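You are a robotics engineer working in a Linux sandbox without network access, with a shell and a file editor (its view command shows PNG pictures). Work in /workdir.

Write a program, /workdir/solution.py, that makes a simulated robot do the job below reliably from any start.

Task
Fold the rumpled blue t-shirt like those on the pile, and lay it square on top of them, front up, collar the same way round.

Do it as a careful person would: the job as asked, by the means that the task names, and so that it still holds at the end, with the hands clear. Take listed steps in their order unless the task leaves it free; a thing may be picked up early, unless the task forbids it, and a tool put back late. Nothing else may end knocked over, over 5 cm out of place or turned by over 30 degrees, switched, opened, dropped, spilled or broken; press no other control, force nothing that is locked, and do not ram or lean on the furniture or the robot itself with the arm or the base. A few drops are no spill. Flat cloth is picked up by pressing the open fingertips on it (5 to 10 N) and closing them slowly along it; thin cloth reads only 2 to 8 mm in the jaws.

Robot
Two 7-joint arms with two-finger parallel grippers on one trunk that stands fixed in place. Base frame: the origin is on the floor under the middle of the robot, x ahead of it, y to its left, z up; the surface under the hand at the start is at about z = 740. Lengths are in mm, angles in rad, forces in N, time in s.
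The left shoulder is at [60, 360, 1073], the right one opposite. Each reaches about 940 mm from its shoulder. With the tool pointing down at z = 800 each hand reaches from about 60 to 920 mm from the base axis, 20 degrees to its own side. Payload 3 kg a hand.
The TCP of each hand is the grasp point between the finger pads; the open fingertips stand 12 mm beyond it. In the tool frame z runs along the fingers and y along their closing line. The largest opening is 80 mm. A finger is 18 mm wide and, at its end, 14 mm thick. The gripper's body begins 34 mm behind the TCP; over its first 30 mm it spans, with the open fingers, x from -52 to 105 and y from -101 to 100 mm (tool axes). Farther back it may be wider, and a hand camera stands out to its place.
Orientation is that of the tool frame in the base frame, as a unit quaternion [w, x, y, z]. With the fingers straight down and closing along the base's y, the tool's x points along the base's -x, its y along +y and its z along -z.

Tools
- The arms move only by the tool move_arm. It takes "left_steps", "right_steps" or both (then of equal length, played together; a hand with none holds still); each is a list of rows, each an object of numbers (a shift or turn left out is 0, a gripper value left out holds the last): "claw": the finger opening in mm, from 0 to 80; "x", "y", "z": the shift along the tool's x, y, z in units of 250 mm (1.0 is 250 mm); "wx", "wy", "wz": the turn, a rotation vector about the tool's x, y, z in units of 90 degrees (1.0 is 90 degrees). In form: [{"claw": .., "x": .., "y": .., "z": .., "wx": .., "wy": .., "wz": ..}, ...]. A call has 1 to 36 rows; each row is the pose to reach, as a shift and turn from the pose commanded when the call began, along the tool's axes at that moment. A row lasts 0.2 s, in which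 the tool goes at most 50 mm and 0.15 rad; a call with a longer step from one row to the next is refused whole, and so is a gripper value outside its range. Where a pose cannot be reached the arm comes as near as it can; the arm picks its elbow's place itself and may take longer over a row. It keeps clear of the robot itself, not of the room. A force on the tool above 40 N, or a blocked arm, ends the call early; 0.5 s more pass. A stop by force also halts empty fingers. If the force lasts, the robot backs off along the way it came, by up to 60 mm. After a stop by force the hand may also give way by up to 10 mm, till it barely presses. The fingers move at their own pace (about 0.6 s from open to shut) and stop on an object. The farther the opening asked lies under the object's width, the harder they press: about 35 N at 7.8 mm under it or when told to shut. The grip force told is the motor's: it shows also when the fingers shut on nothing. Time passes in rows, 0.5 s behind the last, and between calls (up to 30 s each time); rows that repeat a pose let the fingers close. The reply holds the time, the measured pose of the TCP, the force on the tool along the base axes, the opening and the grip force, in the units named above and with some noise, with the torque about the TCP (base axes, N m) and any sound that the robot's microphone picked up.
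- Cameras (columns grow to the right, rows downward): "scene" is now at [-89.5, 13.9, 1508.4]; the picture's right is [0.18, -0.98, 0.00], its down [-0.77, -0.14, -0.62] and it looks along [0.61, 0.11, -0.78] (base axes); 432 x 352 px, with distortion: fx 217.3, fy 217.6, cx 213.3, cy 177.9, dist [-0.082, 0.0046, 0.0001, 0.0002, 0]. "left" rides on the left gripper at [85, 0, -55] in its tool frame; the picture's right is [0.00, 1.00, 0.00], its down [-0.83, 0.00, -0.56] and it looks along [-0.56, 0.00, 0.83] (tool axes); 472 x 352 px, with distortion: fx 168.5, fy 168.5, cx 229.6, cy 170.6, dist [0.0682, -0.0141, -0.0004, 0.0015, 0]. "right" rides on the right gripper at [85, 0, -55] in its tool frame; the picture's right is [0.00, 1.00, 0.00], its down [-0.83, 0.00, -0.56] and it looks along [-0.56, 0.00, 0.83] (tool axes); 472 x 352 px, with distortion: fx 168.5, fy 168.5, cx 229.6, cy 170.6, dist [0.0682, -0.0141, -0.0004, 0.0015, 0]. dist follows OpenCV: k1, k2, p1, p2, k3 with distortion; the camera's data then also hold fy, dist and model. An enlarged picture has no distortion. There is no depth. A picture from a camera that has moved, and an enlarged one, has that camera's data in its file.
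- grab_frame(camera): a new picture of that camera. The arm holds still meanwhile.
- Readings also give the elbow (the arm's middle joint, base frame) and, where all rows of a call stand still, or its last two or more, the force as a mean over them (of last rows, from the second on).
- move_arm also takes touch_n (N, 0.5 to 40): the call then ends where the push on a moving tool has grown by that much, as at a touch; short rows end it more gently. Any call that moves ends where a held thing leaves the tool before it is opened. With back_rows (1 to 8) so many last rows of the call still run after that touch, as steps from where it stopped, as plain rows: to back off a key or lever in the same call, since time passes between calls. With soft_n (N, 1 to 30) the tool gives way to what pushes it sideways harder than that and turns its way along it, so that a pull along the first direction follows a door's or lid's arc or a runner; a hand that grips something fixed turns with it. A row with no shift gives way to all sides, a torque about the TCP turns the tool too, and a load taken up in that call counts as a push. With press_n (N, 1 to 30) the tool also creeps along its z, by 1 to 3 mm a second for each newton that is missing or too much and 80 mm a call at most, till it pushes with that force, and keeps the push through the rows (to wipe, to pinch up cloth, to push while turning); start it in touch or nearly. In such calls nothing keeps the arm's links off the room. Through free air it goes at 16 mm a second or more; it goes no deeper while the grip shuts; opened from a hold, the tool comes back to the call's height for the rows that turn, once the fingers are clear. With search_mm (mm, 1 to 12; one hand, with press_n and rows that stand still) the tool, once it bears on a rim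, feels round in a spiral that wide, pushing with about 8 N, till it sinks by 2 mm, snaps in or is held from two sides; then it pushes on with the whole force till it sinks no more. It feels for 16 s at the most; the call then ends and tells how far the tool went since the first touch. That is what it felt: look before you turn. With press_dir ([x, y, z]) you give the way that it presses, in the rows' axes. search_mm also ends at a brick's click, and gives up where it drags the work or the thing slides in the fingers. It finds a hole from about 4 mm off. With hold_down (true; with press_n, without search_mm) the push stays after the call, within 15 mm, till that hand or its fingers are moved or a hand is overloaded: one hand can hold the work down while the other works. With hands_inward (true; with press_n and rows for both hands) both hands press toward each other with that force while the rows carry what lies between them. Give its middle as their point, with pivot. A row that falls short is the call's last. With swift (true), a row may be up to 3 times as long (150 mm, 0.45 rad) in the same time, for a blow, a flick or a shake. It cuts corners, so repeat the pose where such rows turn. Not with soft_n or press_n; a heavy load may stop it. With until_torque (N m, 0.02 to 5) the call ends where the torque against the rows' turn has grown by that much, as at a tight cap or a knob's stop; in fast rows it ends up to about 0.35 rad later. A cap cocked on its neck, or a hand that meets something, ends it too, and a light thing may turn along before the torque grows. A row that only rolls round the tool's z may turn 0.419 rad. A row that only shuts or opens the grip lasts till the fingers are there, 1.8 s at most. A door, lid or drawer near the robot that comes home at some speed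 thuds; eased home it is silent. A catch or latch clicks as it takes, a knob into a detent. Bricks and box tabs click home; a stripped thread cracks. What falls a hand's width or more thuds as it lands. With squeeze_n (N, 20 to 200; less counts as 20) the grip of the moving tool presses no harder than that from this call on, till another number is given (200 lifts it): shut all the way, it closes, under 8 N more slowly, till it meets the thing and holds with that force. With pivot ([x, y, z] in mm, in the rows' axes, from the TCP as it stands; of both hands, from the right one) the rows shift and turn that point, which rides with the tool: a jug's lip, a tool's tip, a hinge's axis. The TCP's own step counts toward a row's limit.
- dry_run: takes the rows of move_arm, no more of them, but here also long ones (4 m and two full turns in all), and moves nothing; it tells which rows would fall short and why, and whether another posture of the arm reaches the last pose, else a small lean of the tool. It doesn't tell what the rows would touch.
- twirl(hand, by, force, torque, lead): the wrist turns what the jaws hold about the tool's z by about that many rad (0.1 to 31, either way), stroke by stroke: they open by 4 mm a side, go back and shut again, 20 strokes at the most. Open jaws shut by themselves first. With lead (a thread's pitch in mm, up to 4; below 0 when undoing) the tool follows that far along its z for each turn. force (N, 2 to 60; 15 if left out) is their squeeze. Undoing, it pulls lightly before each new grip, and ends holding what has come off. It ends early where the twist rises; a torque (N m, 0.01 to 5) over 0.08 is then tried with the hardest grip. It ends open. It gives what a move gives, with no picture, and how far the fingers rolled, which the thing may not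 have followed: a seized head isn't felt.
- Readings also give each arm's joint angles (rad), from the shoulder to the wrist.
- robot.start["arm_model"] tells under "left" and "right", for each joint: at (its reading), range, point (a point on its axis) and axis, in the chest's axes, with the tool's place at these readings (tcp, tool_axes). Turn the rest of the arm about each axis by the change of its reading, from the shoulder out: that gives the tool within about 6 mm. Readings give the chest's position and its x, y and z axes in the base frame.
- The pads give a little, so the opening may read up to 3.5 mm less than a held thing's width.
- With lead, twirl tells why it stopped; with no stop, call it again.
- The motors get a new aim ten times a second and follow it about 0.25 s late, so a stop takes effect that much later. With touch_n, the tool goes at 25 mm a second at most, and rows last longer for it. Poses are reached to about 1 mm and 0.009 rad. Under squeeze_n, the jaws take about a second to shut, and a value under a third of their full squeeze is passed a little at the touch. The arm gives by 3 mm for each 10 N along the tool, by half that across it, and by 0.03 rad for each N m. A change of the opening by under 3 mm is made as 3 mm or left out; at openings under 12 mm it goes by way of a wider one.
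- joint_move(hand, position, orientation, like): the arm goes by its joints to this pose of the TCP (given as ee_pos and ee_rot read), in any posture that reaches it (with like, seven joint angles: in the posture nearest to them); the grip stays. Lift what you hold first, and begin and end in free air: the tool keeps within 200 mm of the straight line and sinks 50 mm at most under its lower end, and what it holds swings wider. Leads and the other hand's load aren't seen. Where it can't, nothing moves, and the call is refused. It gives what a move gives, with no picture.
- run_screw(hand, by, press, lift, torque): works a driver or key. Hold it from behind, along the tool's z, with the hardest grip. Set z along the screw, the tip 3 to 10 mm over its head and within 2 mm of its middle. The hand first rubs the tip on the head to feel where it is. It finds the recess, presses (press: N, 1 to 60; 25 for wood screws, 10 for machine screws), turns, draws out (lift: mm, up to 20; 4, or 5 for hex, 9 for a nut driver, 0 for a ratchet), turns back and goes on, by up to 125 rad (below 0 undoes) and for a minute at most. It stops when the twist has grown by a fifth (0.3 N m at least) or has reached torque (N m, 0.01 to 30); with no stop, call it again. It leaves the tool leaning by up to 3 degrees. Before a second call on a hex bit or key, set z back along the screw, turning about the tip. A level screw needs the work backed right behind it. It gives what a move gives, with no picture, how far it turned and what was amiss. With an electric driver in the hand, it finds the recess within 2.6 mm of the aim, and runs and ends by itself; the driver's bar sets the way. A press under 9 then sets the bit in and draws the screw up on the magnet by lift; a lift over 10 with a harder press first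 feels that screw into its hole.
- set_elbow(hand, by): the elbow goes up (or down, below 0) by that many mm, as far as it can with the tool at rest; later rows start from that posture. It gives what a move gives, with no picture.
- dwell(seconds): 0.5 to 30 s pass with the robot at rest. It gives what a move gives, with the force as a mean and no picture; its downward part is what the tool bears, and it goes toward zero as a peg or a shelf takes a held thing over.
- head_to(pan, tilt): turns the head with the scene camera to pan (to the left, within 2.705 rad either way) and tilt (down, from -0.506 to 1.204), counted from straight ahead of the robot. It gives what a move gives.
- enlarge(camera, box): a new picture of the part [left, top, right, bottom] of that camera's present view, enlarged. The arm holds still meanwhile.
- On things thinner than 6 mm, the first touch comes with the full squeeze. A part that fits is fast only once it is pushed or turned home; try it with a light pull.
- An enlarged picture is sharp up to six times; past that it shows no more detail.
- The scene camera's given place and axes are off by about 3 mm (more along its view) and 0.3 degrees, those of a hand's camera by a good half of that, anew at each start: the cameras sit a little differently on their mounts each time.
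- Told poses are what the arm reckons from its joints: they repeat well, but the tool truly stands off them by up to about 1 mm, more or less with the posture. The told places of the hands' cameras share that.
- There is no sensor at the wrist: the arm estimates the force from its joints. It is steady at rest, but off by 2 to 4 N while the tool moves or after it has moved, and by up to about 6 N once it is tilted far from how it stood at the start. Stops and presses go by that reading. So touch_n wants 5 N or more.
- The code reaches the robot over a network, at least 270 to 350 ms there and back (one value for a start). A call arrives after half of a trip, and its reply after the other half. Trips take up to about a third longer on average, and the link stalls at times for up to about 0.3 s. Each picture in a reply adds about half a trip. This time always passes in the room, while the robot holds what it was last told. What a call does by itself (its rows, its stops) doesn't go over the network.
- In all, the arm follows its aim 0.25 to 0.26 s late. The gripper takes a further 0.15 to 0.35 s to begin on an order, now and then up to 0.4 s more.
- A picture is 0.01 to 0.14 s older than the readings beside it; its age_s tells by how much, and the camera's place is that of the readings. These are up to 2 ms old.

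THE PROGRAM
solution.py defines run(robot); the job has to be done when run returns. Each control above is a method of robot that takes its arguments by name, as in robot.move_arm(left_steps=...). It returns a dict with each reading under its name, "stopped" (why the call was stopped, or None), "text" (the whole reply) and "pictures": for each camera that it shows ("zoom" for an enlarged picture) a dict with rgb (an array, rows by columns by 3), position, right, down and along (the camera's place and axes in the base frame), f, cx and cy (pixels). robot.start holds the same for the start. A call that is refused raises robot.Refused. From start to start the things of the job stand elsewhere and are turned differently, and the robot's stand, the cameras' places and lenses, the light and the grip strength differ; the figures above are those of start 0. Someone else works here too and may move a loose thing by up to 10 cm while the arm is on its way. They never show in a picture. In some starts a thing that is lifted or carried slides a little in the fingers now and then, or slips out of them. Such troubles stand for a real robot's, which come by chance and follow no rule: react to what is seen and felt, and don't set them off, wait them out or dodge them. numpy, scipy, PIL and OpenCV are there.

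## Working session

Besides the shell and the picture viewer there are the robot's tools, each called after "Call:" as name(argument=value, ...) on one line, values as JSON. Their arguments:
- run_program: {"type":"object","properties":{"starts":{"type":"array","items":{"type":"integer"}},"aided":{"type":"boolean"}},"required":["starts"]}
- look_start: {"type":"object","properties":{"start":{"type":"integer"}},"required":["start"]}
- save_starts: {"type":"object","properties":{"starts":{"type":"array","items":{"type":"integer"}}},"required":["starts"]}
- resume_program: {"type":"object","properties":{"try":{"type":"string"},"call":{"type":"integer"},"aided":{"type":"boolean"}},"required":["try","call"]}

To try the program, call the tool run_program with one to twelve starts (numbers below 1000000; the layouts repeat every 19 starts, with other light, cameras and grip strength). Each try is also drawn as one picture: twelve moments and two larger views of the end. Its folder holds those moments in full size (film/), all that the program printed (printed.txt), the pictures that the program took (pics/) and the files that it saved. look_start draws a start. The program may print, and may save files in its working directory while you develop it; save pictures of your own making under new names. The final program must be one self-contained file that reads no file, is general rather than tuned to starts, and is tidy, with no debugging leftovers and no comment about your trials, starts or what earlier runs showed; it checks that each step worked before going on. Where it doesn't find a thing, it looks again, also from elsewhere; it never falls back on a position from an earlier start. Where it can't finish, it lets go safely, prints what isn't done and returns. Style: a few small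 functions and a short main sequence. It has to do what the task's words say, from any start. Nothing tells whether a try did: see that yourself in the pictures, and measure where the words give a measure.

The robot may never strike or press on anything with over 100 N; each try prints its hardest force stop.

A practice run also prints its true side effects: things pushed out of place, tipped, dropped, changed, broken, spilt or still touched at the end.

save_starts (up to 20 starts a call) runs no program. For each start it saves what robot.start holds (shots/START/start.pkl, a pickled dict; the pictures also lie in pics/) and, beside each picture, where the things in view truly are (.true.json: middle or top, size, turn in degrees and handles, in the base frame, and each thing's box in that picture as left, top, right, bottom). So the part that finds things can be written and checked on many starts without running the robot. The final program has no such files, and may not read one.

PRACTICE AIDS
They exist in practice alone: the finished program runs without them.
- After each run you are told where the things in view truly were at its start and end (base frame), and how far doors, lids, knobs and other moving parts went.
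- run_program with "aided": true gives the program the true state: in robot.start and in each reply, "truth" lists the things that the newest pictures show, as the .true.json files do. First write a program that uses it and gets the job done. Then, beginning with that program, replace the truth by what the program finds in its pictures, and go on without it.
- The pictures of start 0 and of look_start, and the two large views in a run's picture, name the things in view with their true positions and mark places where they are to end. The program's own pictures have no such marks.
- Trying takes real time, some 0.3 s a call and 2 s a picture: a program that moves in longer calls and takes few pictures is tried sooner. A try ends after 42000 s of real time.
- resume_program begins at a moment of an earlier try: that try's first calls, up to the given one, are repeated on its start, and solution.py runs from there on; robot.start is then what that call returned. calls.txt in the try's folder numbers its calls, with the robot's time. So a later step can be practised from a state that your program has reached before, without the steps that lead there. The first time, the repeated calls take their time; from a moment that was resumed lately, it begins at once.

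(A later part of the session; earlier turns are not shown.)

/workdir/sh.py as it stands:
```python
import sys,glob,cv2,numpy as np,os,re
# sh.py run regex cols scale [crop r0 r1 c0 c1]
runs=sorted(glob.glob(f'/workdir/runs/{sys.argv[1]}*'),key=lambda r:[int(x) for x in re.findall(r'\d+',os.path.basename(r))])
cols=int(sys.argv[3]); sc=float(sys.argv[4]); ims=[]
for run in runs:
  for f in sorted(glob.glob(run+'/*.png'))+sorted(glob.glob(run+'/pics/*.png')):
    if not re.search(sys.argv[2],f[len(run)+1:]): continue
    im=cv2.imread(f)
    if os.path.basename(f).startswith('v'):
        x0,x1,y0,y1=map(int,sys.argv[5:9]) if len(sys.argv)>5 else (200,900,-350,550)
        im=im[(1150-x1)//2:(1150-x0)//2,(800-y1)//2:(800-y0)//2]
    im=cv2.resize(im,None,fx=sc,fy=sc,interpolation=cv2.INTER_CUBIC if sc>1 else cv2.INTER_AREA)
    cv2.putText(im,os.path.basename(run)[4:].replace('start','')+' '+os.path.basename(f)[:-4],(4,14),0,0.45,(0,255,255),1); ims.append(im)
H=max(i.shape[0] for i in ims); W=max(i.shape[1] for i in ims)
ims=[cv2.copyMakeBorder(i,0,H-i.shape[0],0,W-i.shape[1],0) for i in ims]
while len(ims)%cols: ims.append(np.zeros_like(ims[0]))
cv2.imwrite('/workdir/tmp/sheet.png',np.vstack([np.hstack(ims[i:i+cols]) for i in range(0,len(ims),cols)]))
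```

Call:
run_program(starts=[0,1,2,3,4,5,6,7,8,9,11,13], aided=true)

```text
start 0: the program ran to its end; ended at 124 s after 64 calls; force stops 0; side effects: none; picture: runs/012_start0/film.png
truly, at the start (base frame, mm): blue t-shirt middle [578.0, 74.0, 751.0], its own corners (two of the hem, then the upper outer ends) [[332.0, 305.0, 742.0], [336.0, -136.0, 741.0], [716.0, -185.0, 762.0], [723.0, 306.0, 741.0]], the middle of its top edge [736.0, 60.0, 742.0], 56% lying open; folded blue t-shirt middle [524.0, -384.0, 769.0], turned -89.0 degrees; folded blue t-shirt middle [541.0, -379.0, 749.0], turned -91.0 degrees
truly, at the end (base frame, mm): blue t-shirt middle [507.0, -375.0, 795.0], its own corners (two of the hem, then the upper outer ends) [[558.0, -325.0, 781.0], [604.0, -429.0, 789.0], [537.0, -443.0, 780.0], [549.0, -326.0, 794.0]], the middle of its top edge [701.0, -387.0, 781.0], 29% lying open; folded blue t-shirt middle [523.0, -384.0, 769.0], turned -89.0 degrees; folded blue t-shirt middle [541.0, -379.0, 749.0], turned -91.0 degrees

start 1: the program ran to its end; ended at 124 s after 64 calls; force stops 1, the hardest at 50 N; side effects: none; picture: runs/012_start1/film.png
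truly, at the start (base frame, mm): blue t-shirt middle [539.0, 136.0, 751.0], its own corners (two of the hem, then the upper outer ends) [[289.0, 362.0, 742.0], [300.0, -79.0, 741.0], [681.0, -120.0, 762.0], [679.0, 371.0, 741.0]], the middle of its top edge [697.0, 125.0, 742.0], 55% lying open; folded blue t-shirt middle [474.0, -334.0, 769.0], turned -89.0 degrees; folded blue t-shirt middle [491.0, -329.0, 749.0], turned -91.0 degrees
truly, at the end (base frame, mm): blue t-shirt middle [439.0, -338.0, 796.0], its own corners (two of the hem, then the upper outer ends) [[503.0, -291.0, 794.0], [526.0, -394.0, 799.0], [512.0, -353.0, 785.0], [513.0, -342.0, 788.0]], the middle of its top edge [624.0, -341.0, 781.0], 25% lying open; folded blue t-shirt middle [474.0, -334.0, 769.0], turned -89.0 degrees; folded blue t-shirt middle [491.0, -329.0, 749.0], turned -91.0 degrees

start 2: the program ran to its end; ended at 121 s after 64 calls; force stops 0; side effects: none; picture: runs/012_start2/film.png
truly, at the start (base frame, mm): blue t-shirt middle [676.0, 109.0, 751.0], its own corners (two of the hem, then the upper outer ends) [[417.0, 324.0, 742.0], [448.0, -117.0, 741.0], [830.0, -140.0, 763.0], [806.0, 349.0, 741.0]], the middle of its top edge [835.0, 104.0, 742.0], 56% lying open; folded blue t-shirt middle [574.0, -384.0, 769.0], turned -89.0 degrees; folded blue t-shirt middle [591.0, -379.0, 749.0], turned -91.0 degrees
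truly, at the end (base frame, mm): blue t-shirt middle [633.0, -185.0, 774.0], its own corners (two of the hem, then the upper outer ends) [[636.0, -97.0, 755.0], [669.0, -116.0, 758.0], [687.0, 9.0, 746.0], [636.0, -160.0, 803.0]], the middle of its top edge [689.0, -152.0, 758.0], 21% lying open; folded blue t-shirt middle [574.0, -384.0, 769.0], turned -89.0 degrees; folded blue t-shirt middle [591.0, -379.0, 749.0], turned -91.0 degrees

start 3: the program ran to its end; ended at 123 s after 64 calls; force stops 0; side effects: none; picture: runs/012_start3/film.png
truly, at the start (base frame, mm): blue t-shirt middle [563.0, 4.0, 751.0], its own corners (two of the hem, then the upper outer ends) [[337.0, 253.0, 742.0], [305.0, -187.0, 741.0], [681.0, -265.0, 763.0], [726.0, 224.0, 741.0]], the middle of its top edge [720.0, -23.0, 742.0], 56% lying open; folded blue t-shirt middle [474.0, -484.0, 769.0], turned -89.0 degrees; folded blue t-shirt middle [491.0, -479.0, 749.0], turned -91.0 degrees
truly, at the end (base frame, mm): blue t-shirt middle [440.0, -491.0, 793.0], its own corners (two of the hem, then the upper outer ends) [[473.0, -418.0, 789.0], [492.0, -607.0, 787.0], [500.0, -549.0, 780.0], [473.0, -404.0, 783.0]], the middle of its top edge [633.0, -507.0, 781.0], 31% lying open; folded blue t-shirt middle [474.0, -484.0, 769.0], turned -89.0 degrees; folded blue t-shirt middle [491.0, -479.0, 749.0], turned -91.0 degrees

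start 4: the program ran to its end; ended at 116 s after 56 calls; force stops 0; side effects: ln tee is still touched; picture: runs/012_start4/film.png
truly, at the start (base frame, mm): blue t-shirt middle [568.0, 43.0, 751.0], its own corners (two of the hem, then the upper outer ends) [[292.0, 237.0, 742.0], [358.0, -200.0, 741.0], [741.0, -194.0, 763.0], [679.0, 293.0, 741.0]], the middle of its top edge [727.0, 51.0, 742.0], 56% lying open; folded blue t-shirt middle [474.0, -434.0, 769.0], turned -89.0 degrees; folded blue t-shirt middle [491.0, -429.0, 749.0], turned -91.0 degrees
truly, at the end (base frame, mm): blue t-shirt middle [493.0, -445.0, 841.0], its own corners (two of the hem, then the upper outer ends) [[495.0, -425.0, 788.0], [535.0, -501.0, 810.0], [500.0, -483.0, 780.0], [465.0, -419.0, 780.0]], the middle of its top edge [655.0, -455.0, 781.0], 16% lying open; folded blue t-shirt middle [474.0, -434.0, 769.0], turned -89.0 degrees; folded blue t-shirt middle [491.0, -429.0, 749.0], turned -91.0 degrees
EXC Failed('a hand fell 250 mm short')

start 5: the program ran to its end; ended at 125 s after 64 calls; force stops 0; side effects: none; picture: runs/012_start5/film.png
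truly, at the start (base frame, mm): blue t-shirt middle [536.0, 43.0, 751.0], its own corners (two of the hem, then the upper outer ends) [[287.0, 271.0, 742.0], [296.0, -171.0, 741.0], [677.0, -214.0, 763.0], [678.0, 277.0, 741.0]], the middle of its top edge [694.0, 31.0, 742.0], 56% lying open; folded blue t-shirt middle [474.0, -434.0, 769.0], turned -89.0 degrees; folded blue t-shirt middle [491.0, -429.0, 749.0], turned -91.0 degrees
truly, at the end (base frame, mm): blue t-shirt middle [445.0, -426.0, 798.0], its own corners (two of the hem, then the upper outer ends) [[506.0, -393.0, 782.0], [549.0, -472.0, 785.0], [499.0, -441.0, 785.0], [498.0, -424.0, 792.0]], the middle of its top edge [625.0, -415.0, 781.0], 25% lying open; folded blue t-shirt middle [474.0, -434.0, 769.0], turned -89.0 degrees; folded blue t-shirt middle [491.0, -429.0, 749.0], turned -91.0 degrees

start 6: the program ran to its end; ended at 42 s after 20 calls; force stops 0; side effects: none; picture: runs/012_start6/film.png
truly, at the start (base frame, mm): blue t-shirt middle [554.0, 107.0, 751.0], its own corners (two of the hem, then the upper outer ends) [[278.0, 300.0, 742.0], [345.0, -136.0, 741.0], [728.0, -129.0, 763.0], [664.0, 358.0, 741.0]], the middle of its top edge [713.0, 116.0, 742.0], 56% lying open; folded blue t-shirt middle [474.0, -384.0, 769.0], turned -89.0 degrees; folded blue t-shirt middle [491.0, -379.0, 749.0], turned -91.0 degrees
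truly, at the end (base frame, mm): blue t-shirt middle [492.0, 90.0, 745.0], its own corners (two of the hem, then the upper outer ends) [[422.0, 340.0, 755.0], [397.0, -141.0, 748.0], [404.0, -218.0, 741.0], [399.0, 353.0, 755.0]], the middle of its top edge [297.0, 94.0, 742.0], 54% lying open; folded blue t-shirt middle [474.0, -384.0, 769.0], turned -89.0 degrees; folded blue t-shirt middle [491.0, -379.0, 749.0], turned -91.0 degrees
EXC Failed('stopped in row 9 (left hand): the arm was blocked (arm near the other arm); the commanded pose is now the measured one')

start 7: the program ran to its end; ended at 131 s after 64 calls; force stops 0; side effects: none; picture: runs/012_start7/film.png
truly, at the start (base frame, mm): blue t-shirt middle [564.0, 41.0, 751.0], its own corners (two of the hem, then the upper outer ends) [[298.0, 248.0, 742.0], [342.0, -191.0, 741.0], [725.0, -204.0, 762.0], [686.0, 286.0, 741.0]], the middle of its top edge [723.0, 42.0, 742.0], 55% lying open; folded blue t-shirt middle [474.0, -434.0, 769.0], turned -89.0 degrees; folded blue t-shirt middle [491.0, -429.0, 749.0], turned -91.0 degrees
truly, at the end (base frame, mm): blue t-shirt middle [454.0, -424.0, 797.0], its own corners (two of the hem, then the upper outer ends) [[542.0, -367.0, 781.0], [533.0, -489.0, 792.0], [512.0, -443.0, 780.0], [504.0, -401.0, 781.0]], the middle of its top edge [640.0, -415.0, 781.0], 26% lying open; folded blue t-shirt middle [473.0, -434.0, 769.0], turned -89.0 degrees; folded blue t-shirt middle [491.0, -429.0, 749.0], turned -91.0 degrees

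start 8: the program ran to its end; ended at 131 s after 64 calls; force stops 0; side effects: none; picture: runs/012_start8/film.png
truly, at the start (base frame, mm): blue t-shirt middle [556.0, 86.0, 751.0], its own corners (two of the hem, then the upper outer ends) [[331.0, 337.0, 742.0], [297.0, -103.0, 741.0], [672.0, -183.0, 763.0], [720.0, 306.0, 741.0]], the middle of its top edge [713.0, 59.0, 742.0], 55% lying open; folded blue t-shirt middle [474.0, -384.0, 769.0], turned -89.0 degrees; folded blue t-shirt middle [491.0, -379.0, 749.0], turned -91.0 degrees
truly, at the end (base frame, mm): blue t-shirt middle [479.0, -375.0, 787.0], its own corners (two of the hem, then the upper outer ends) [[505.0, -294.0, 781.0], [540.0, -479.0, 781.0], [559.0, -571.0, 741.0], [491.0, -258.0, 782.0]], the middle of its top edge [681.0, -345.0, 786.0], 36% lying open; folded blue t-shirt middle [474.0, -384.0, 769.0], turned -89.0 degrees; folded blue t-shirt middle [491.0, -379.0, 749.0], turned -91.0 degrees

start 9: the program ran to its end; ended at 124 s after 64 calls; force stops 0; side effects: none; picture: runs/012_start9/film.png
truly, at the start (base frame, mm): blue t-shirt middle [554.0, 72.0, 751.0], its own corners (two of the hem, then the upper outer ends) [[312.0, 306.0, 742.0], [309.0, -135.0, 741.0], [688.0, -189.0, 762.0], [702.0, 302.0, 741.0]], the middle of its top edge [712.0, 55.0, 742.0], 56% lying open; folded blue t-shirt middle [474.0, -384.0, 769.0], turned -89.0 degrees; folded blue t-shirt middle [491.0, -379.0, 749.0], turned -91.0 degrees
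truly, at the end (base frame, mm): blue t-shirt middle [460.0, -395.0, 786.0], its own corners (two of the hem, then the upper outer ends) [[475.0, -274.0, 803.0], [526.0, -526.0, 762.0], [615.0, -555.0, 754.0], [490.0, -283.0, 782.0]], the middle of its top edge [651.0, -359.0, 781.0], 37% lying open; folded blue t-shirt middle [473.0, -384.0, 769.0], turned -89.0 degrees; folded blue t-shirt middle [491.0, -379.0, 749.0], turned -91.0 degrees

start 11: the program ran to its end; ended at 130 s after 64 calls; force stops 0; side effects: none; picture: runs/012_start11/film.png
truly, at the start (base frame, mm): blue t-shirt middle [534.0, -46.0, 751.0], its own corners (two of the hem, then the upper outer ends) [[284.0, 180.0, 742.0], [296.0, -261.0, 741.0], [676.0, -304.0, 760.0], [674.0, 189.0, 741.0]], the middle of its top edge [692.0, -57.0, 742.0], 56% lying open; folded blue t-shirt middle [474.0, -484.0, 769.0], turned -89.0 degrees; folded blue t-shirt middle [491.0, -479.0, 749.0], turned -91.0 degrees
truly, at the end (base frame, mm): blue t-shirt middle [430.0, -483.0, 800.0], its own corners (two of the hem, then the upper outer ends) [[446.0, -440.0, 794.0], [512.0, -541.0, 786.0], [499.0, -496.0, 780.0], [460.0, -466.0, 780.0]], the middle of its top edge [602.0, -472.0, 781.0], 23% lying open; folded blue t-shirt middle [474.0, -484.0, 769.0], turned -89.0 degrees; folded blue t-shirt middle [491.0, -479.0, 749.0], turned -91.0 degrees

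start 13: the program ran to its end; ended at 128 s after 64 calls; force stops 0; side effects: none; picture: runs/012_start13/film.png
truly, at the start (base frame, mm): blue t-shirt middle [622.0, -20.0, 751.0], its own corners (two of the hem, then the upper outer ends) [[361.0, 193.0, 742.0], [395.0, -247.0, 741.0], [778.0, -268.0, 763.0], [750.0, 222.0, 741.0]], the middle of its top edge [781.0, -23.0, 742.0], 56% lying open; folded blue t-shirt middle [524.0, -484.0, 769.0], turned -89.0 degrees; folded blue t-shirt middle [541.0, -479.0, 749.0], turned -91.0 degrees
truly, at the end (base frame, mm): blue t-shirt middle [481.0, -490.0, 803.0], its own corners (two of the hem, then the upper outer ends) [[517.0, -402.0, 788.0], [538.0, -523.0, 818.0], [537.0, -493.0, 780.0], [506.0, -435.0, 780.0]], the middle of its top edge [613.0, -504.0, 781.0], 20% lying open; folded blue t-shirt middle [524.0, -484.0, 769.0], turned -89.0 degrees; folded blue t-shirt middle [541.0, -479.0, 749.0], turned -91.0 degrees
```

```bash
cd /workdir; python3 sh.py 012 '^v.*side' 8 0.7 200 800 -280 480; cp tmp/sheet.png tmp/a.png; python3 sh.py 012 '^v.*package' 6 1.2 220 780 -150 350; cp tmp/sheet.png tmp/b.png;  python3 sh.py 012 '^s.*done' 6 0.72; cp tmp/sheet.png tmp/c.png; grep -h "^length\|edge at\|^package\|^done\|^final" runs/012_start{0,1,2,3,4,5,7,8,9,11,13}/log.txt
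```

```text
length 380.6 width 488.0 v 0.5 neck off 0.8
right diag 0 edge at [139, 139, 144, 140, 133]
left diag 0 edge at [141, 139, 138, 138, 131]
package [514.6, 88.2] [1.0, -0.0] 379.7 281.5
final variant 0
done [522.0, -370.0] [1.0, 0.0] 364.0 312.0
length 378.1 width 490.0 v -0.0 neck off -1.2
right diag 1 edge at [144, 144, 142, 136, 130]
left diag 1 edge at [156, 150, 146, 140, 132]
package [470.9, 151.2] [1.0, -0.0] 379.8 298.4
final variant 0
done [462.5, -339.9] [1.0, -0.0] 361.6 285.9
length 386.7 width 487.9 v 0.4 neck off 6.2
right diag 0 edge at [142, 143, 143, 140, 132]
left diag 0 edge at [224, 295, 269, 242, 236]
package [565.0, 190.0] [1.0, 0.0] 386.0 440.0
final variant 1
done [586.3, -270.0] [1.0, 0.0] 389.7 505.8
length 385.5 width 490.2 v -0.4 neck off 1.9
right diag 1 edge at [143, 141, 140, 137, 133]
left diag 1 edge at [149, 148, 146, 141, 133]
package [467.8, 60.3] [1.0, -0.0] 384.8 291.1
final variant 1
done [462.8, -491.3] [1.0, 0.0] 363.5 350.0
length 390.4 width 488.0 v 0.4 neck off 11.3
right diag 0 edge at [143, 142, 142, 139, 131]
left diag 0 edge at [139, 140, 142, 141, 141]
package [456.1, 62.6] [1.0, 0.0] 392.6 285.8
final variant 2
length 374.6 width 484.3 v -0.5 neck off -5.9
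right diag 1 edge at [142, 144, 143, 139, 132]
left diag 1 edge at [140, 140, 139, 133, 128]
package [479.5, 48.3] [1.0, -0.0] 377.7 283.4
final variant 2
done [464.0, -427.0] [1.0, 0.0] 360.0 302.0
length 367.3 width 485.3 v -1.0 neck off -0.0
right diag 1 edge at [164, 163, 160, 153, 144]
left diag 1 edge at [138, 135, 134, 133, 130]
package [476.9, 41.9] [1.0, -0.0] 377.6 305.9
final variant 0
done [467.3, -424.7] [1.0, 0.0] 350.7 311.0
length 390.0 width 490.0 v -0.0 neck off -0.1
right diag 0 edge at [147, 145, 147, 147, 143]
left diag 0 edge at [145, 141, 139, 137, 133]
package [459.0, 101.0] [1.0, 0.0] 386.0 294.0
final variant 1
done [495.6, -393.6] [1.0, 0.0] 396.0 389.8
length 388.9 width 490.0 v 0.8 neck off 12.1
right diag 1 edge at [145, 144, 145, 170, 135]
left diag 1 edge at [149, 146, 143, 138, 133]
package [460.2, 102.2] [1.0, -0.0] 385.3 317.6
final variant 1
done [474.8, -395.5] [1.0, 0.0] 384.5 372.2
length 373.4 width 485.9 v 0.6 neck off -11.7
right diag 1 edge at [143, 137, 140, 137, 131]
left diag 1 edge at [147, 141, 134, 131, 127]
package [479.0, 49.5] [1.0, 0.0] 368.1 296.2
final variant 2
done [456.7, -483.8] [1.0, 0.0] 364.7 280.2
length 393.7 width 486.1 v -0.2 neck off 4.5
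right diag 1 edge at [143, 142, 142, 140, 134]
left diag 1 edge at [145, 144, 144, 140, 134]
package [507.0, 60.0] [1.0, 0.0] 394.0 288.0
final variant 0
done [506.0, -485.4] [1.0, 0.0] 358.6 297.8
```

View /workdir/tmp/a.png

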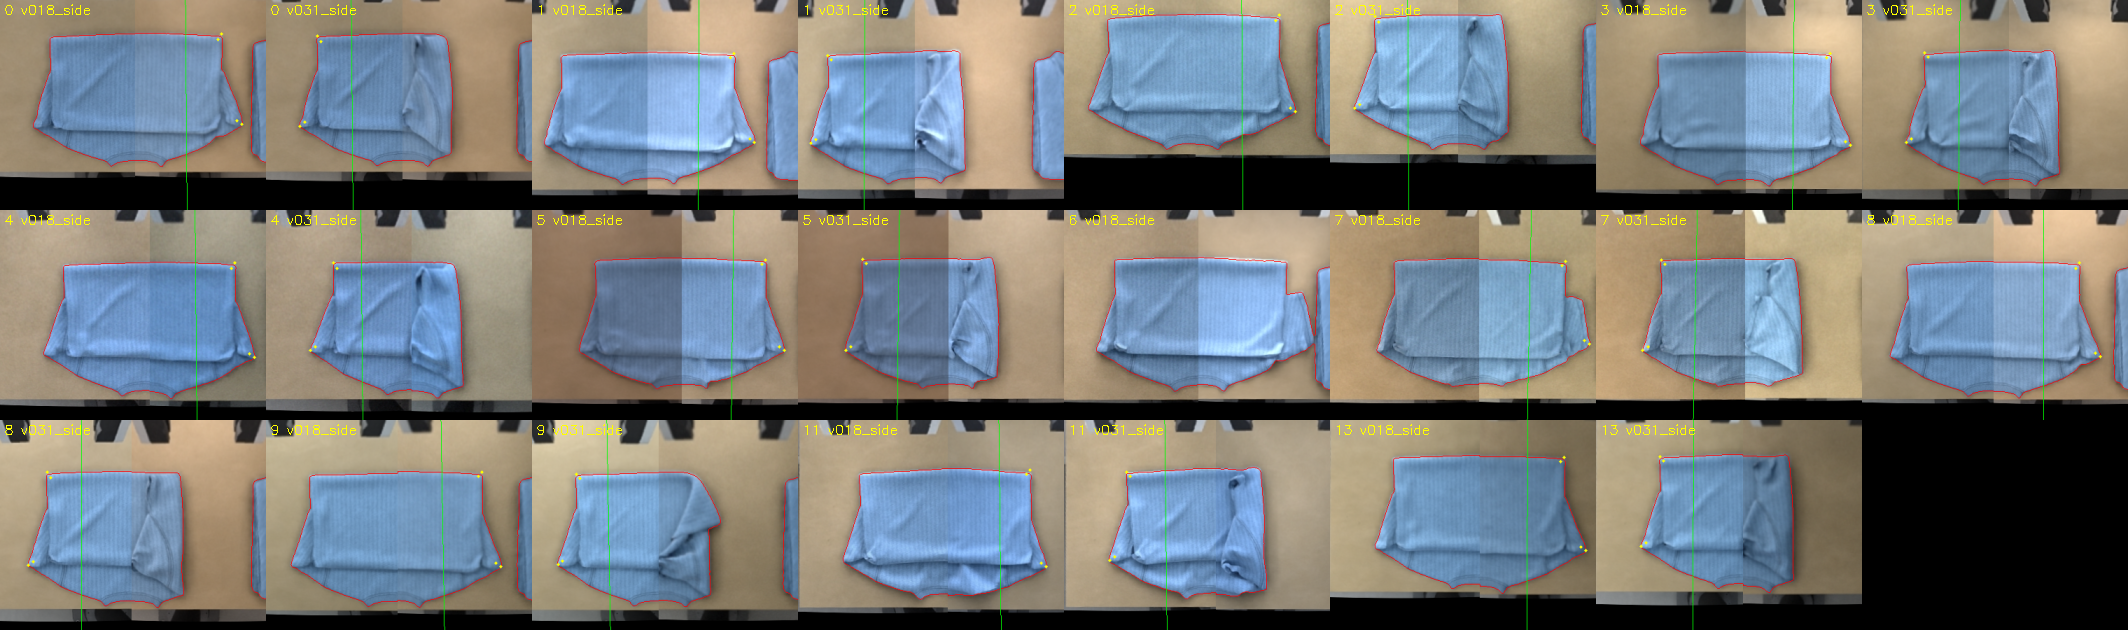

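View /workdir/tmp/b.png

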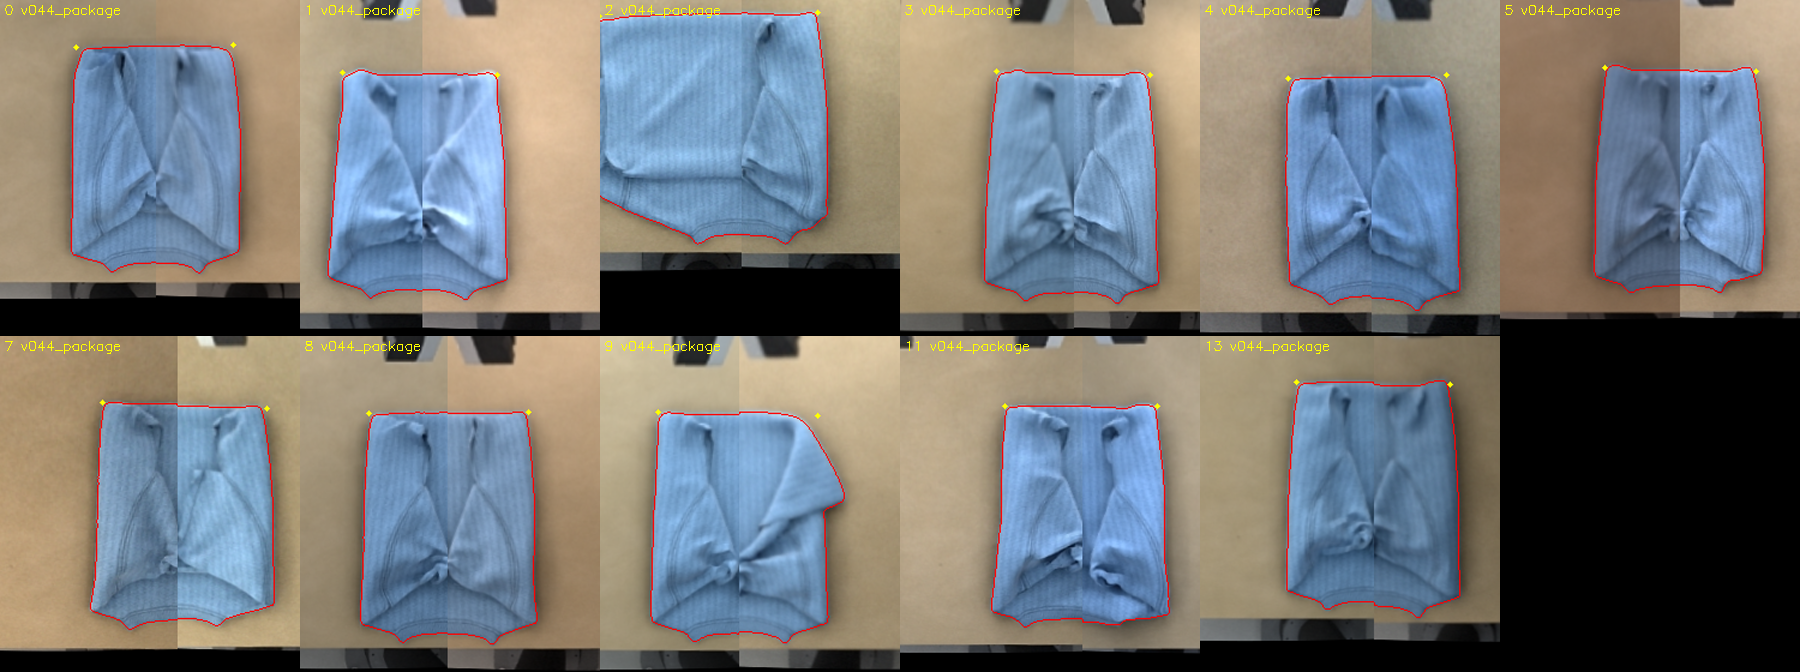

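View /workdir/tmp/c.png

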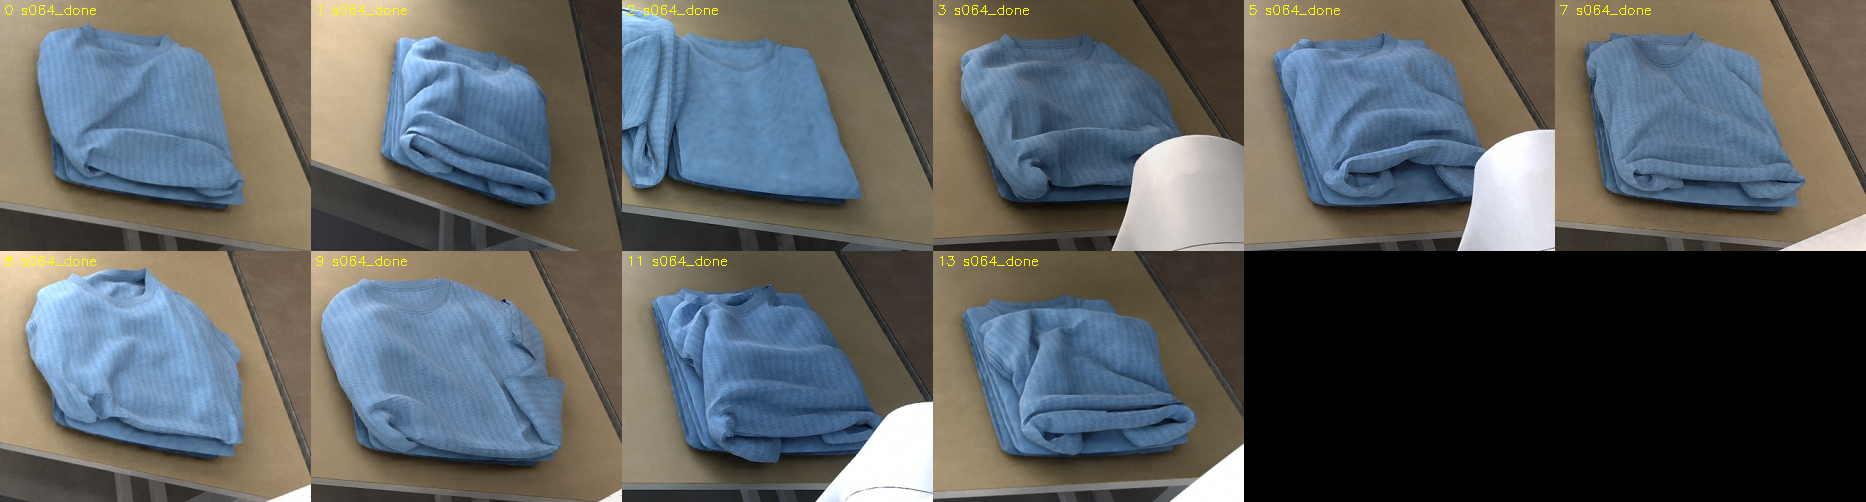

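```bash
cd /workdir && python3 sh.py '012_start[0358]' '^s.*(package|hang|over|laid)' 4 0.9; grep -h "strain" runs/012_start*/log.txt; grep -A14 "^final" runs/012_start0/log.txt | cut -c1-200; for s in 0 1 2 3 4 5 7 8 9 11 13; do echo $s $(grep -E "^#(7|22|35|51) " runs/012_start$s/log.txt | grep -o " o[0-9.]*\| F[-0-9.]*" | tr -d '\n'); done
```

```text
strain [0.0, 0.0]
strain [0.0, 0.0]
strain [np.float64(38.07766930658454), 0.0]
strain [np.float64(56.39382417609659), 0.0]
strain [0.0, 0.0]
strain [np.float64(25.53928990455279), 0.0]
strain [0.0, 0.0]
strain [0.0, 0.0]
strain [0.0, 0.0]
strain [0.0, 0.0]
strain [0.0, 0.0]
final variant 0
#49 move_arm t=92.8/797 l[692,199,802] F2.8 o44.5 q[2.5,-1.2,-2.0,1.7,-1.2,1.1,-0.7] r[695,-16,803] F0.1 o43.9 q[0.7,0.9,-0.2,1.4,0.2,0.8,-1.2]
#50 move_arm t=94.1/806 l[692,201,769] F3.0 o44.5 q[2.5,-1.2,-2.1,1.7,-1.2,1.1,-0.7] r[696,-18,769] F1.9 o43.9 q[0.6,1.0,-0.2,1.4,0.2,0.8,-1.2]
#51 move_arm t=97.2/855 l[691,200,764] F6.4 o2.7 q[2.5,-1.2,-2.1,1.7,-1.3,1.1,-0.7] r[695,-18,762] F6.7 o2.4 q[0.6,1.0,-0.2,1.4,0.2,0.8,-1.2]
#52 move_arm t=101.0/910 l[421,196,1188] F0.3 o2.4 q[1.7,-0.9,-0.8,2.2,-0.7,1.6,-0.5] r[425,-21,1188] F-1.1 o2.0 q[0.9,-0.2,-0.1,2.0,-0.0,1.4,-0.8]
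   truth {centre: [421, 96, 1009], corners: [[384, 222, 910], [387, -40, 847], [444, -31, 1150], [445, 249, 851]], top_z: 1183, own_corners: [[385, 141, 910], [429, 16, 912], [399, 92, 917], [371, 129
strain [0.0, 0.0]
#54 move_arm t=106.9/980 l[701,-274,1182] F-0.7 o2.4 q[1.0,0.9,-0.3,0.9,0.4,0.4,-1.0] r[709,-488,1177] F-1.2 o2.0 q[0.3,0.4,-0.7,1.3,0.3,1.5,-1.9]
   truth {centre: [696, -381, 1000], corners: [[633, -286, 897], [644, -512, 841], [727, -501, 1140], [713, -232, 843]], top_z: 1187, own_corners: [[648, -343, 915], [694, -446, 897], [630, -410, 904]
#56 move_arm t=112.0/1063 l[354,-278,806] F2.4 o2.4 q[1.4,0.8,-0.3,1.6,0.3,0.8,-0.6] r[356,-494,807] F4.2 o2.4 q[0.4,0.1,-0.8,2.9,0.4,0.2,-2.3]
   truth {centre: [504, -375, 794], corners: [[354, -256, 783], [357, -508, 787], [706, -466, 791], [661, -232, 790]], top_z: 823, own_corners: [[558, -325, 781], [603, -429, 790], [537, -443, 780], [
#58 move_arm t=114.2/1108 l[353,-278,806] F1.6 o44.2 q[1.4,0.8,-0.3,1.6,0.3,0.8,-0.6] r[357,-495,806] F0.7 o43.9 q[0.4,0.1,-0.7,2.9,0.4,0.2,-2.3]
#59 move_arm t=115.6/1133 l[353,-278,865] F0.1 o44.5 q[1.4,0.7,-0.3,1.6,0.3,0.9,-0.6] r[358,-496,866] F-0.4 o43.9 q[0.3,-0.3,-0.9,2.9,-0.5,0.5,-1.7]
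#60 move_arm t=120.1/1142 l[519,250,1125] F0.9 o44.5 q[1.2,-0.2,-0.9,2.0,-0.1,1.5,0.3] r[565,-384,1125] F1.0 o43.9 q[0.4,0.0,-0.4,1.9,-0.0,1.5,-0.0]
#61 move_arm t=122.0/1143 l[519,249,1125] F0.9 o44.5 q[1.2,-0.2,-0.9,2.0,-0.1,1.5,0.3] r[566,-383,1125] F0.1 o43.9 q[0.4,0.0,-0.4,1.9,-0.0,1.5,-0.0]
0 F7.5 o3.7 F6.0 o3.7 F7.2 o3.7 F8.2 o2.4 F6.5 o2.4 F5.9 o4.1 F6.4 o2.7 F6.7 o2.4
1 F8.6 o4.5 F4.3 o3.9 F6.2 o3.4 F6.8 o3.9 F7.0 o3.6 F6.4 o4.2 F7.2 o4.2 F6.7 o3.4
2 F6.7 o3.4 F7.7 o3.9 F6.6 o3.6 F7.2 o2.3 F4.2 o43.4 F2.2 o44.5 F6.4 o3.9 F7.2 o0.0
3 F6.2 o3.2 F7.3 o3.8 F7.4 o3.8 F6.6 o2.3 F6.7 o3.5 F7.7 o3.8 F6.5 o3.5 F6.5 o4.9
4 F5.5 o4.2 F6.0 o3.8 F6.2 o3.7 F7.0 o4.2 F7.2 o2.6 F6.7 o7.4 F7.3 o7.2 F6.9 o2.8
5 F7.6 o3.9 F6.7 o3.9 F5.8 o4.1 F6.3 o2.3 F7.3 o3.2 F7.3 o6.2 F6.8 o4.1 F7.7 o3.7
7 F8.8 o4.0 F3.0 o3.9 F7.2 o2.2 F7.3 o2.2 F6.9 o3.8 F7.0 o7.5 F7.0 o3.6 F7.1 o2.5
8 F6.9 o3.8 F6.4 o3.6 F7.2 o3.6 F6.7 o2.5 F6.7 o2.7 F7.2 o4.6 F6.0 o2.9 F7.0 o1.5
9 F9.2 o3.5 F8.5 o3.8 F6.9 o3.5 F8.2 o0.0 F6.8 o3.5 F7.1 o3.5 F7.1 o3.8 F6.0 o2.1
11 F7.3 o3.9 F7.0 o4.1 F5.8 o5.5 F6.4 o2.7 F7.3 o4.1 F6.6 o7.3 F6.3 o7.7 F6.9 o2.9
13 F7.2 o3.5 F13.1 o3.6 F7.1 o3.7 F7.1 o2.8 F6.6 o3.3 F5.8 o7.2 F6.7 o2.3 F4.9 o3.3
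```

View /workdir/tmp/sheet.png

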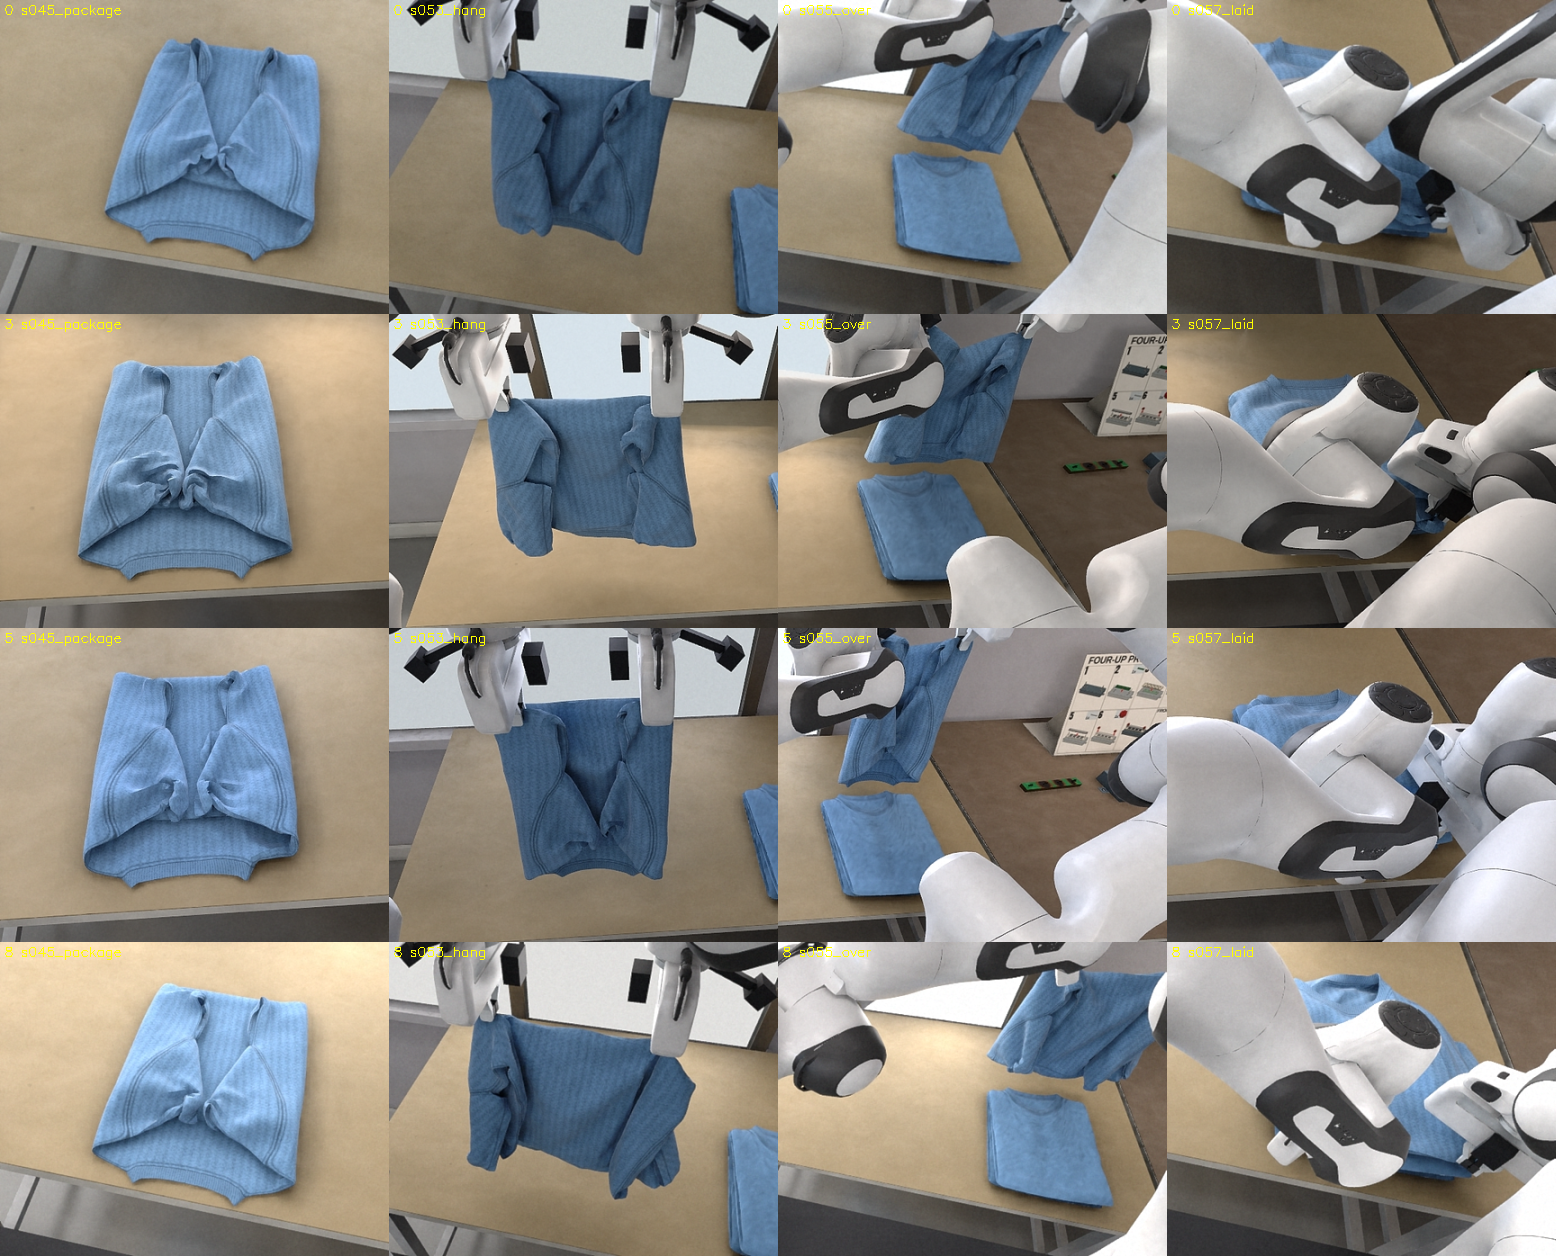

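```bash
cd /workdir && for s in 0 1 3 4 5 7 8 11 13; do echo $s $(grep -o "top_z: [0-9]*" runs/012_start$s/log.txt | tr -d '\n' | sed 's/top_z://g'); done; grep truth runs/012_start5/log.txt | tail -2; grep -B6 -A1 Traceb runs/012_start4/log.txt | cut -c1-250;  grep -A5 "^left diag\|^right diag" runs/012_start2/log.txt | cut -c1-250; grep "stops so far" runs/012_start1/log.txt | head -1 | cut -c1-400; python3 sh.py '012_start[147]' '^s.*(drag|mid|hang|over)' 5 0.8
```

```text
0 785 1008 1008 772 879 796 880 796 1183 1187 823 826
1 785 1011 771 880 784 882 790 1191 1188 835 836
3 785 1011 1012 774 884 784 879 789 1186 1192 827 832
4 785 1009 1009 770 887 786 871 793 1201 1207
5 785 1010 1010 775 872 783 872 791 1194 1198 841 837
7 785 1011 1011 775 882 787 877 787 1187 1193 837 837
8 785 1010 1010 773 885 783 874 786 1183 1178 825 822
11 785 1006 1006 778 856 787 884 791 1197 1208 837 841
13 785 1007 1007 770 886 784 876 789 1188 1195 862 861
   truth {centre: [442, -426, 798], corners: [[300, -307, 790], [305, -553, 796], [637, -495, 781], [629, -339, 784]], top_z: 841, own_corners: [[506, -393, 783], [548, -472, 785], [498, -441, 788], [496, -424, 794]], lies_open: 0.24, neck: [625, -415, 781]}
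   truth {centre: [445, -426, 798], corners: [[313, -303, 801], [300, -543, 806], [637, -495, 781], [630, -338, 782]], top_z: 837, own_corners: [[506, -393, 782], [549, -472, 785], [499, -441, 785], [498, -424, 792]], lies_open: 0.25, neck: [625, -415, 781]}
#52 move_arm t=105.6/1054 l[366,163,1187] F0.1 o7.0 q[1.8,-1.1,-0.8,2.3,-0.7,1.7,-0.3] r[368,-31,1186] F-1.8 o2.8 q[1.3,-0.4,-0.4,2.1,-0.1,1.4,-0.6]
   truth {centre: [362, 65, 1021], corners: [[299, -64, 851], [369, -63, 1171], [376, 191, 1168], [338, 205, 877]], top_z: 1201, own_corners: [[345, 116, 972], [366, -19, 946], [334, 64, 907], [342, 89, 944]], lies_open: 07, neck: [371, 66, 823]}
strain [0.0, 0.0]
#54 move_arm t=112.0/1151 l[656,-333,1179] F-3.1 o6.7 q[1.1,0.9,-0.4,0.9,0.6,0.3,-1.0] r[657,-529,1181] F-0.9 o2.8 q[0.7,0.4,-1.2,1.5,0.4,1.5,-2.1]
   truth {centre: [652, -443, 1022], corners: [[589, -554, 851], [658, -561, 1167], [680, -322, 1158], [657, -317, 1162]], top_z: 1207, own_corners: [[637, -426, 971], [657, -509, 936], [590, -473, 896], [625, -441, 963]], lies_open: 07, neck: [682, 
#56 move_arm t=115.6/1212 l[480,-338,979] F-0.9 o6.5 q[1.3,1.0,-0.5,1.0,0.4,1.1,-0.7] r[469,-530,965] F-0.1 o2.8 q[1.6,0.4,-2.0,2.5,0.5,0.8,-2.3]
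Traceback (most recent call last):
  File "solution.py", line 367, in run
right diag 0 edge at [142, 143, 143, 140, 132]
#32 move_arm t=62.8/577 l[734,342,901] F0.0 o34.6 q[0.7,0.7,-0.8,1.7,0.6,1.0,-0.3] r[496,53,955] F1.7 o35.4 q[0.5,0.2,0.3,2.3,-0.1,0.3,0.0]
#33 move_arm t=66.0/579 l[736,340,803] F1.7 o43.4 q[0.6,0.9,-0.7,1.6,0.7,0.8,-0.4] r[497,392,805] F2.5 o44.5 q[1.0,1.4,0.1,0.6,-0.3,0.7,0.4]
#34 move_arm t=67.3/585 l[735,341,763] F2.9 o43.4 q[0.5,1.0,-0.6,1.6,0.7,0.8,-0.4] r[496,390,775] F1.5 o44.5 q[1.0,1.5,0.1,0.5,-0.2,0.7,0.4]
#35 move_arm t=68.6/600 l[735,341,761] F4.2 o43.4 q[0.5,1.0,-0.6,1.6,0.7,0.8,-0.4] r[496,390,774] F2.2 o44.5 q[1.0,1.5,0.1,0.5,-0.2,0.8,0.4]
#36 move_arm t=71.2/618 l[734,257,830] F-0.6 o43.4 q[0.7,0.9,-0.6,1.6,0.6,0.9,-0.2] r[495,256,877] F1.8 o44.5 q[1.0,0.8,-0.0,1.5,-0.4,0.7,1.3]
--
left diag 0 edge at [224, 295, 269, 242, 236]
package [565.0, 190.0] [1.0, 0.0] 386.0 440.0
#46 move_arm t=86.3/638 l[607,313,1126] F1.7 o34.6 q[0.9,0.2,-0.9,1.7,0.2,1.6,-0.0] r[638,-386,1126] F1.6 o35.4 q[0.2,0.2,-0.3,1.6,0.0,1.6,-0.1]
pile [568.2, -384.9] 1.0 357.4 282.9
final variant 1
#49 move_arm t=90.8/641 l[739,338,803] F2.0 o43.4 q[0.5,0.8,-0.5,1.6,0.5,0.8,-1.1] r[745,-2,800] F1.3 o44.5 q[0.5,1.1,-0.0,1.0,0.0,1.0,-0.3]
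#58 move_arm t=115.7/1265 l[304,-233,806] F1.9 o43.7 q[1.5,0.7,-0.3,1.8,0.3,0.7,-0.6] r[309,-452,810] F7.2 o36.1 q[1.2,-0.1,-1.6,2.9,-0.2,0.6,-1.8] stops so far: 1, the hardest at 50 N | stopped in row 1 (right hand): the force on the tool passed its limit at 50 N (the readings are from after the stop); the commanded pose is now the measured one
```

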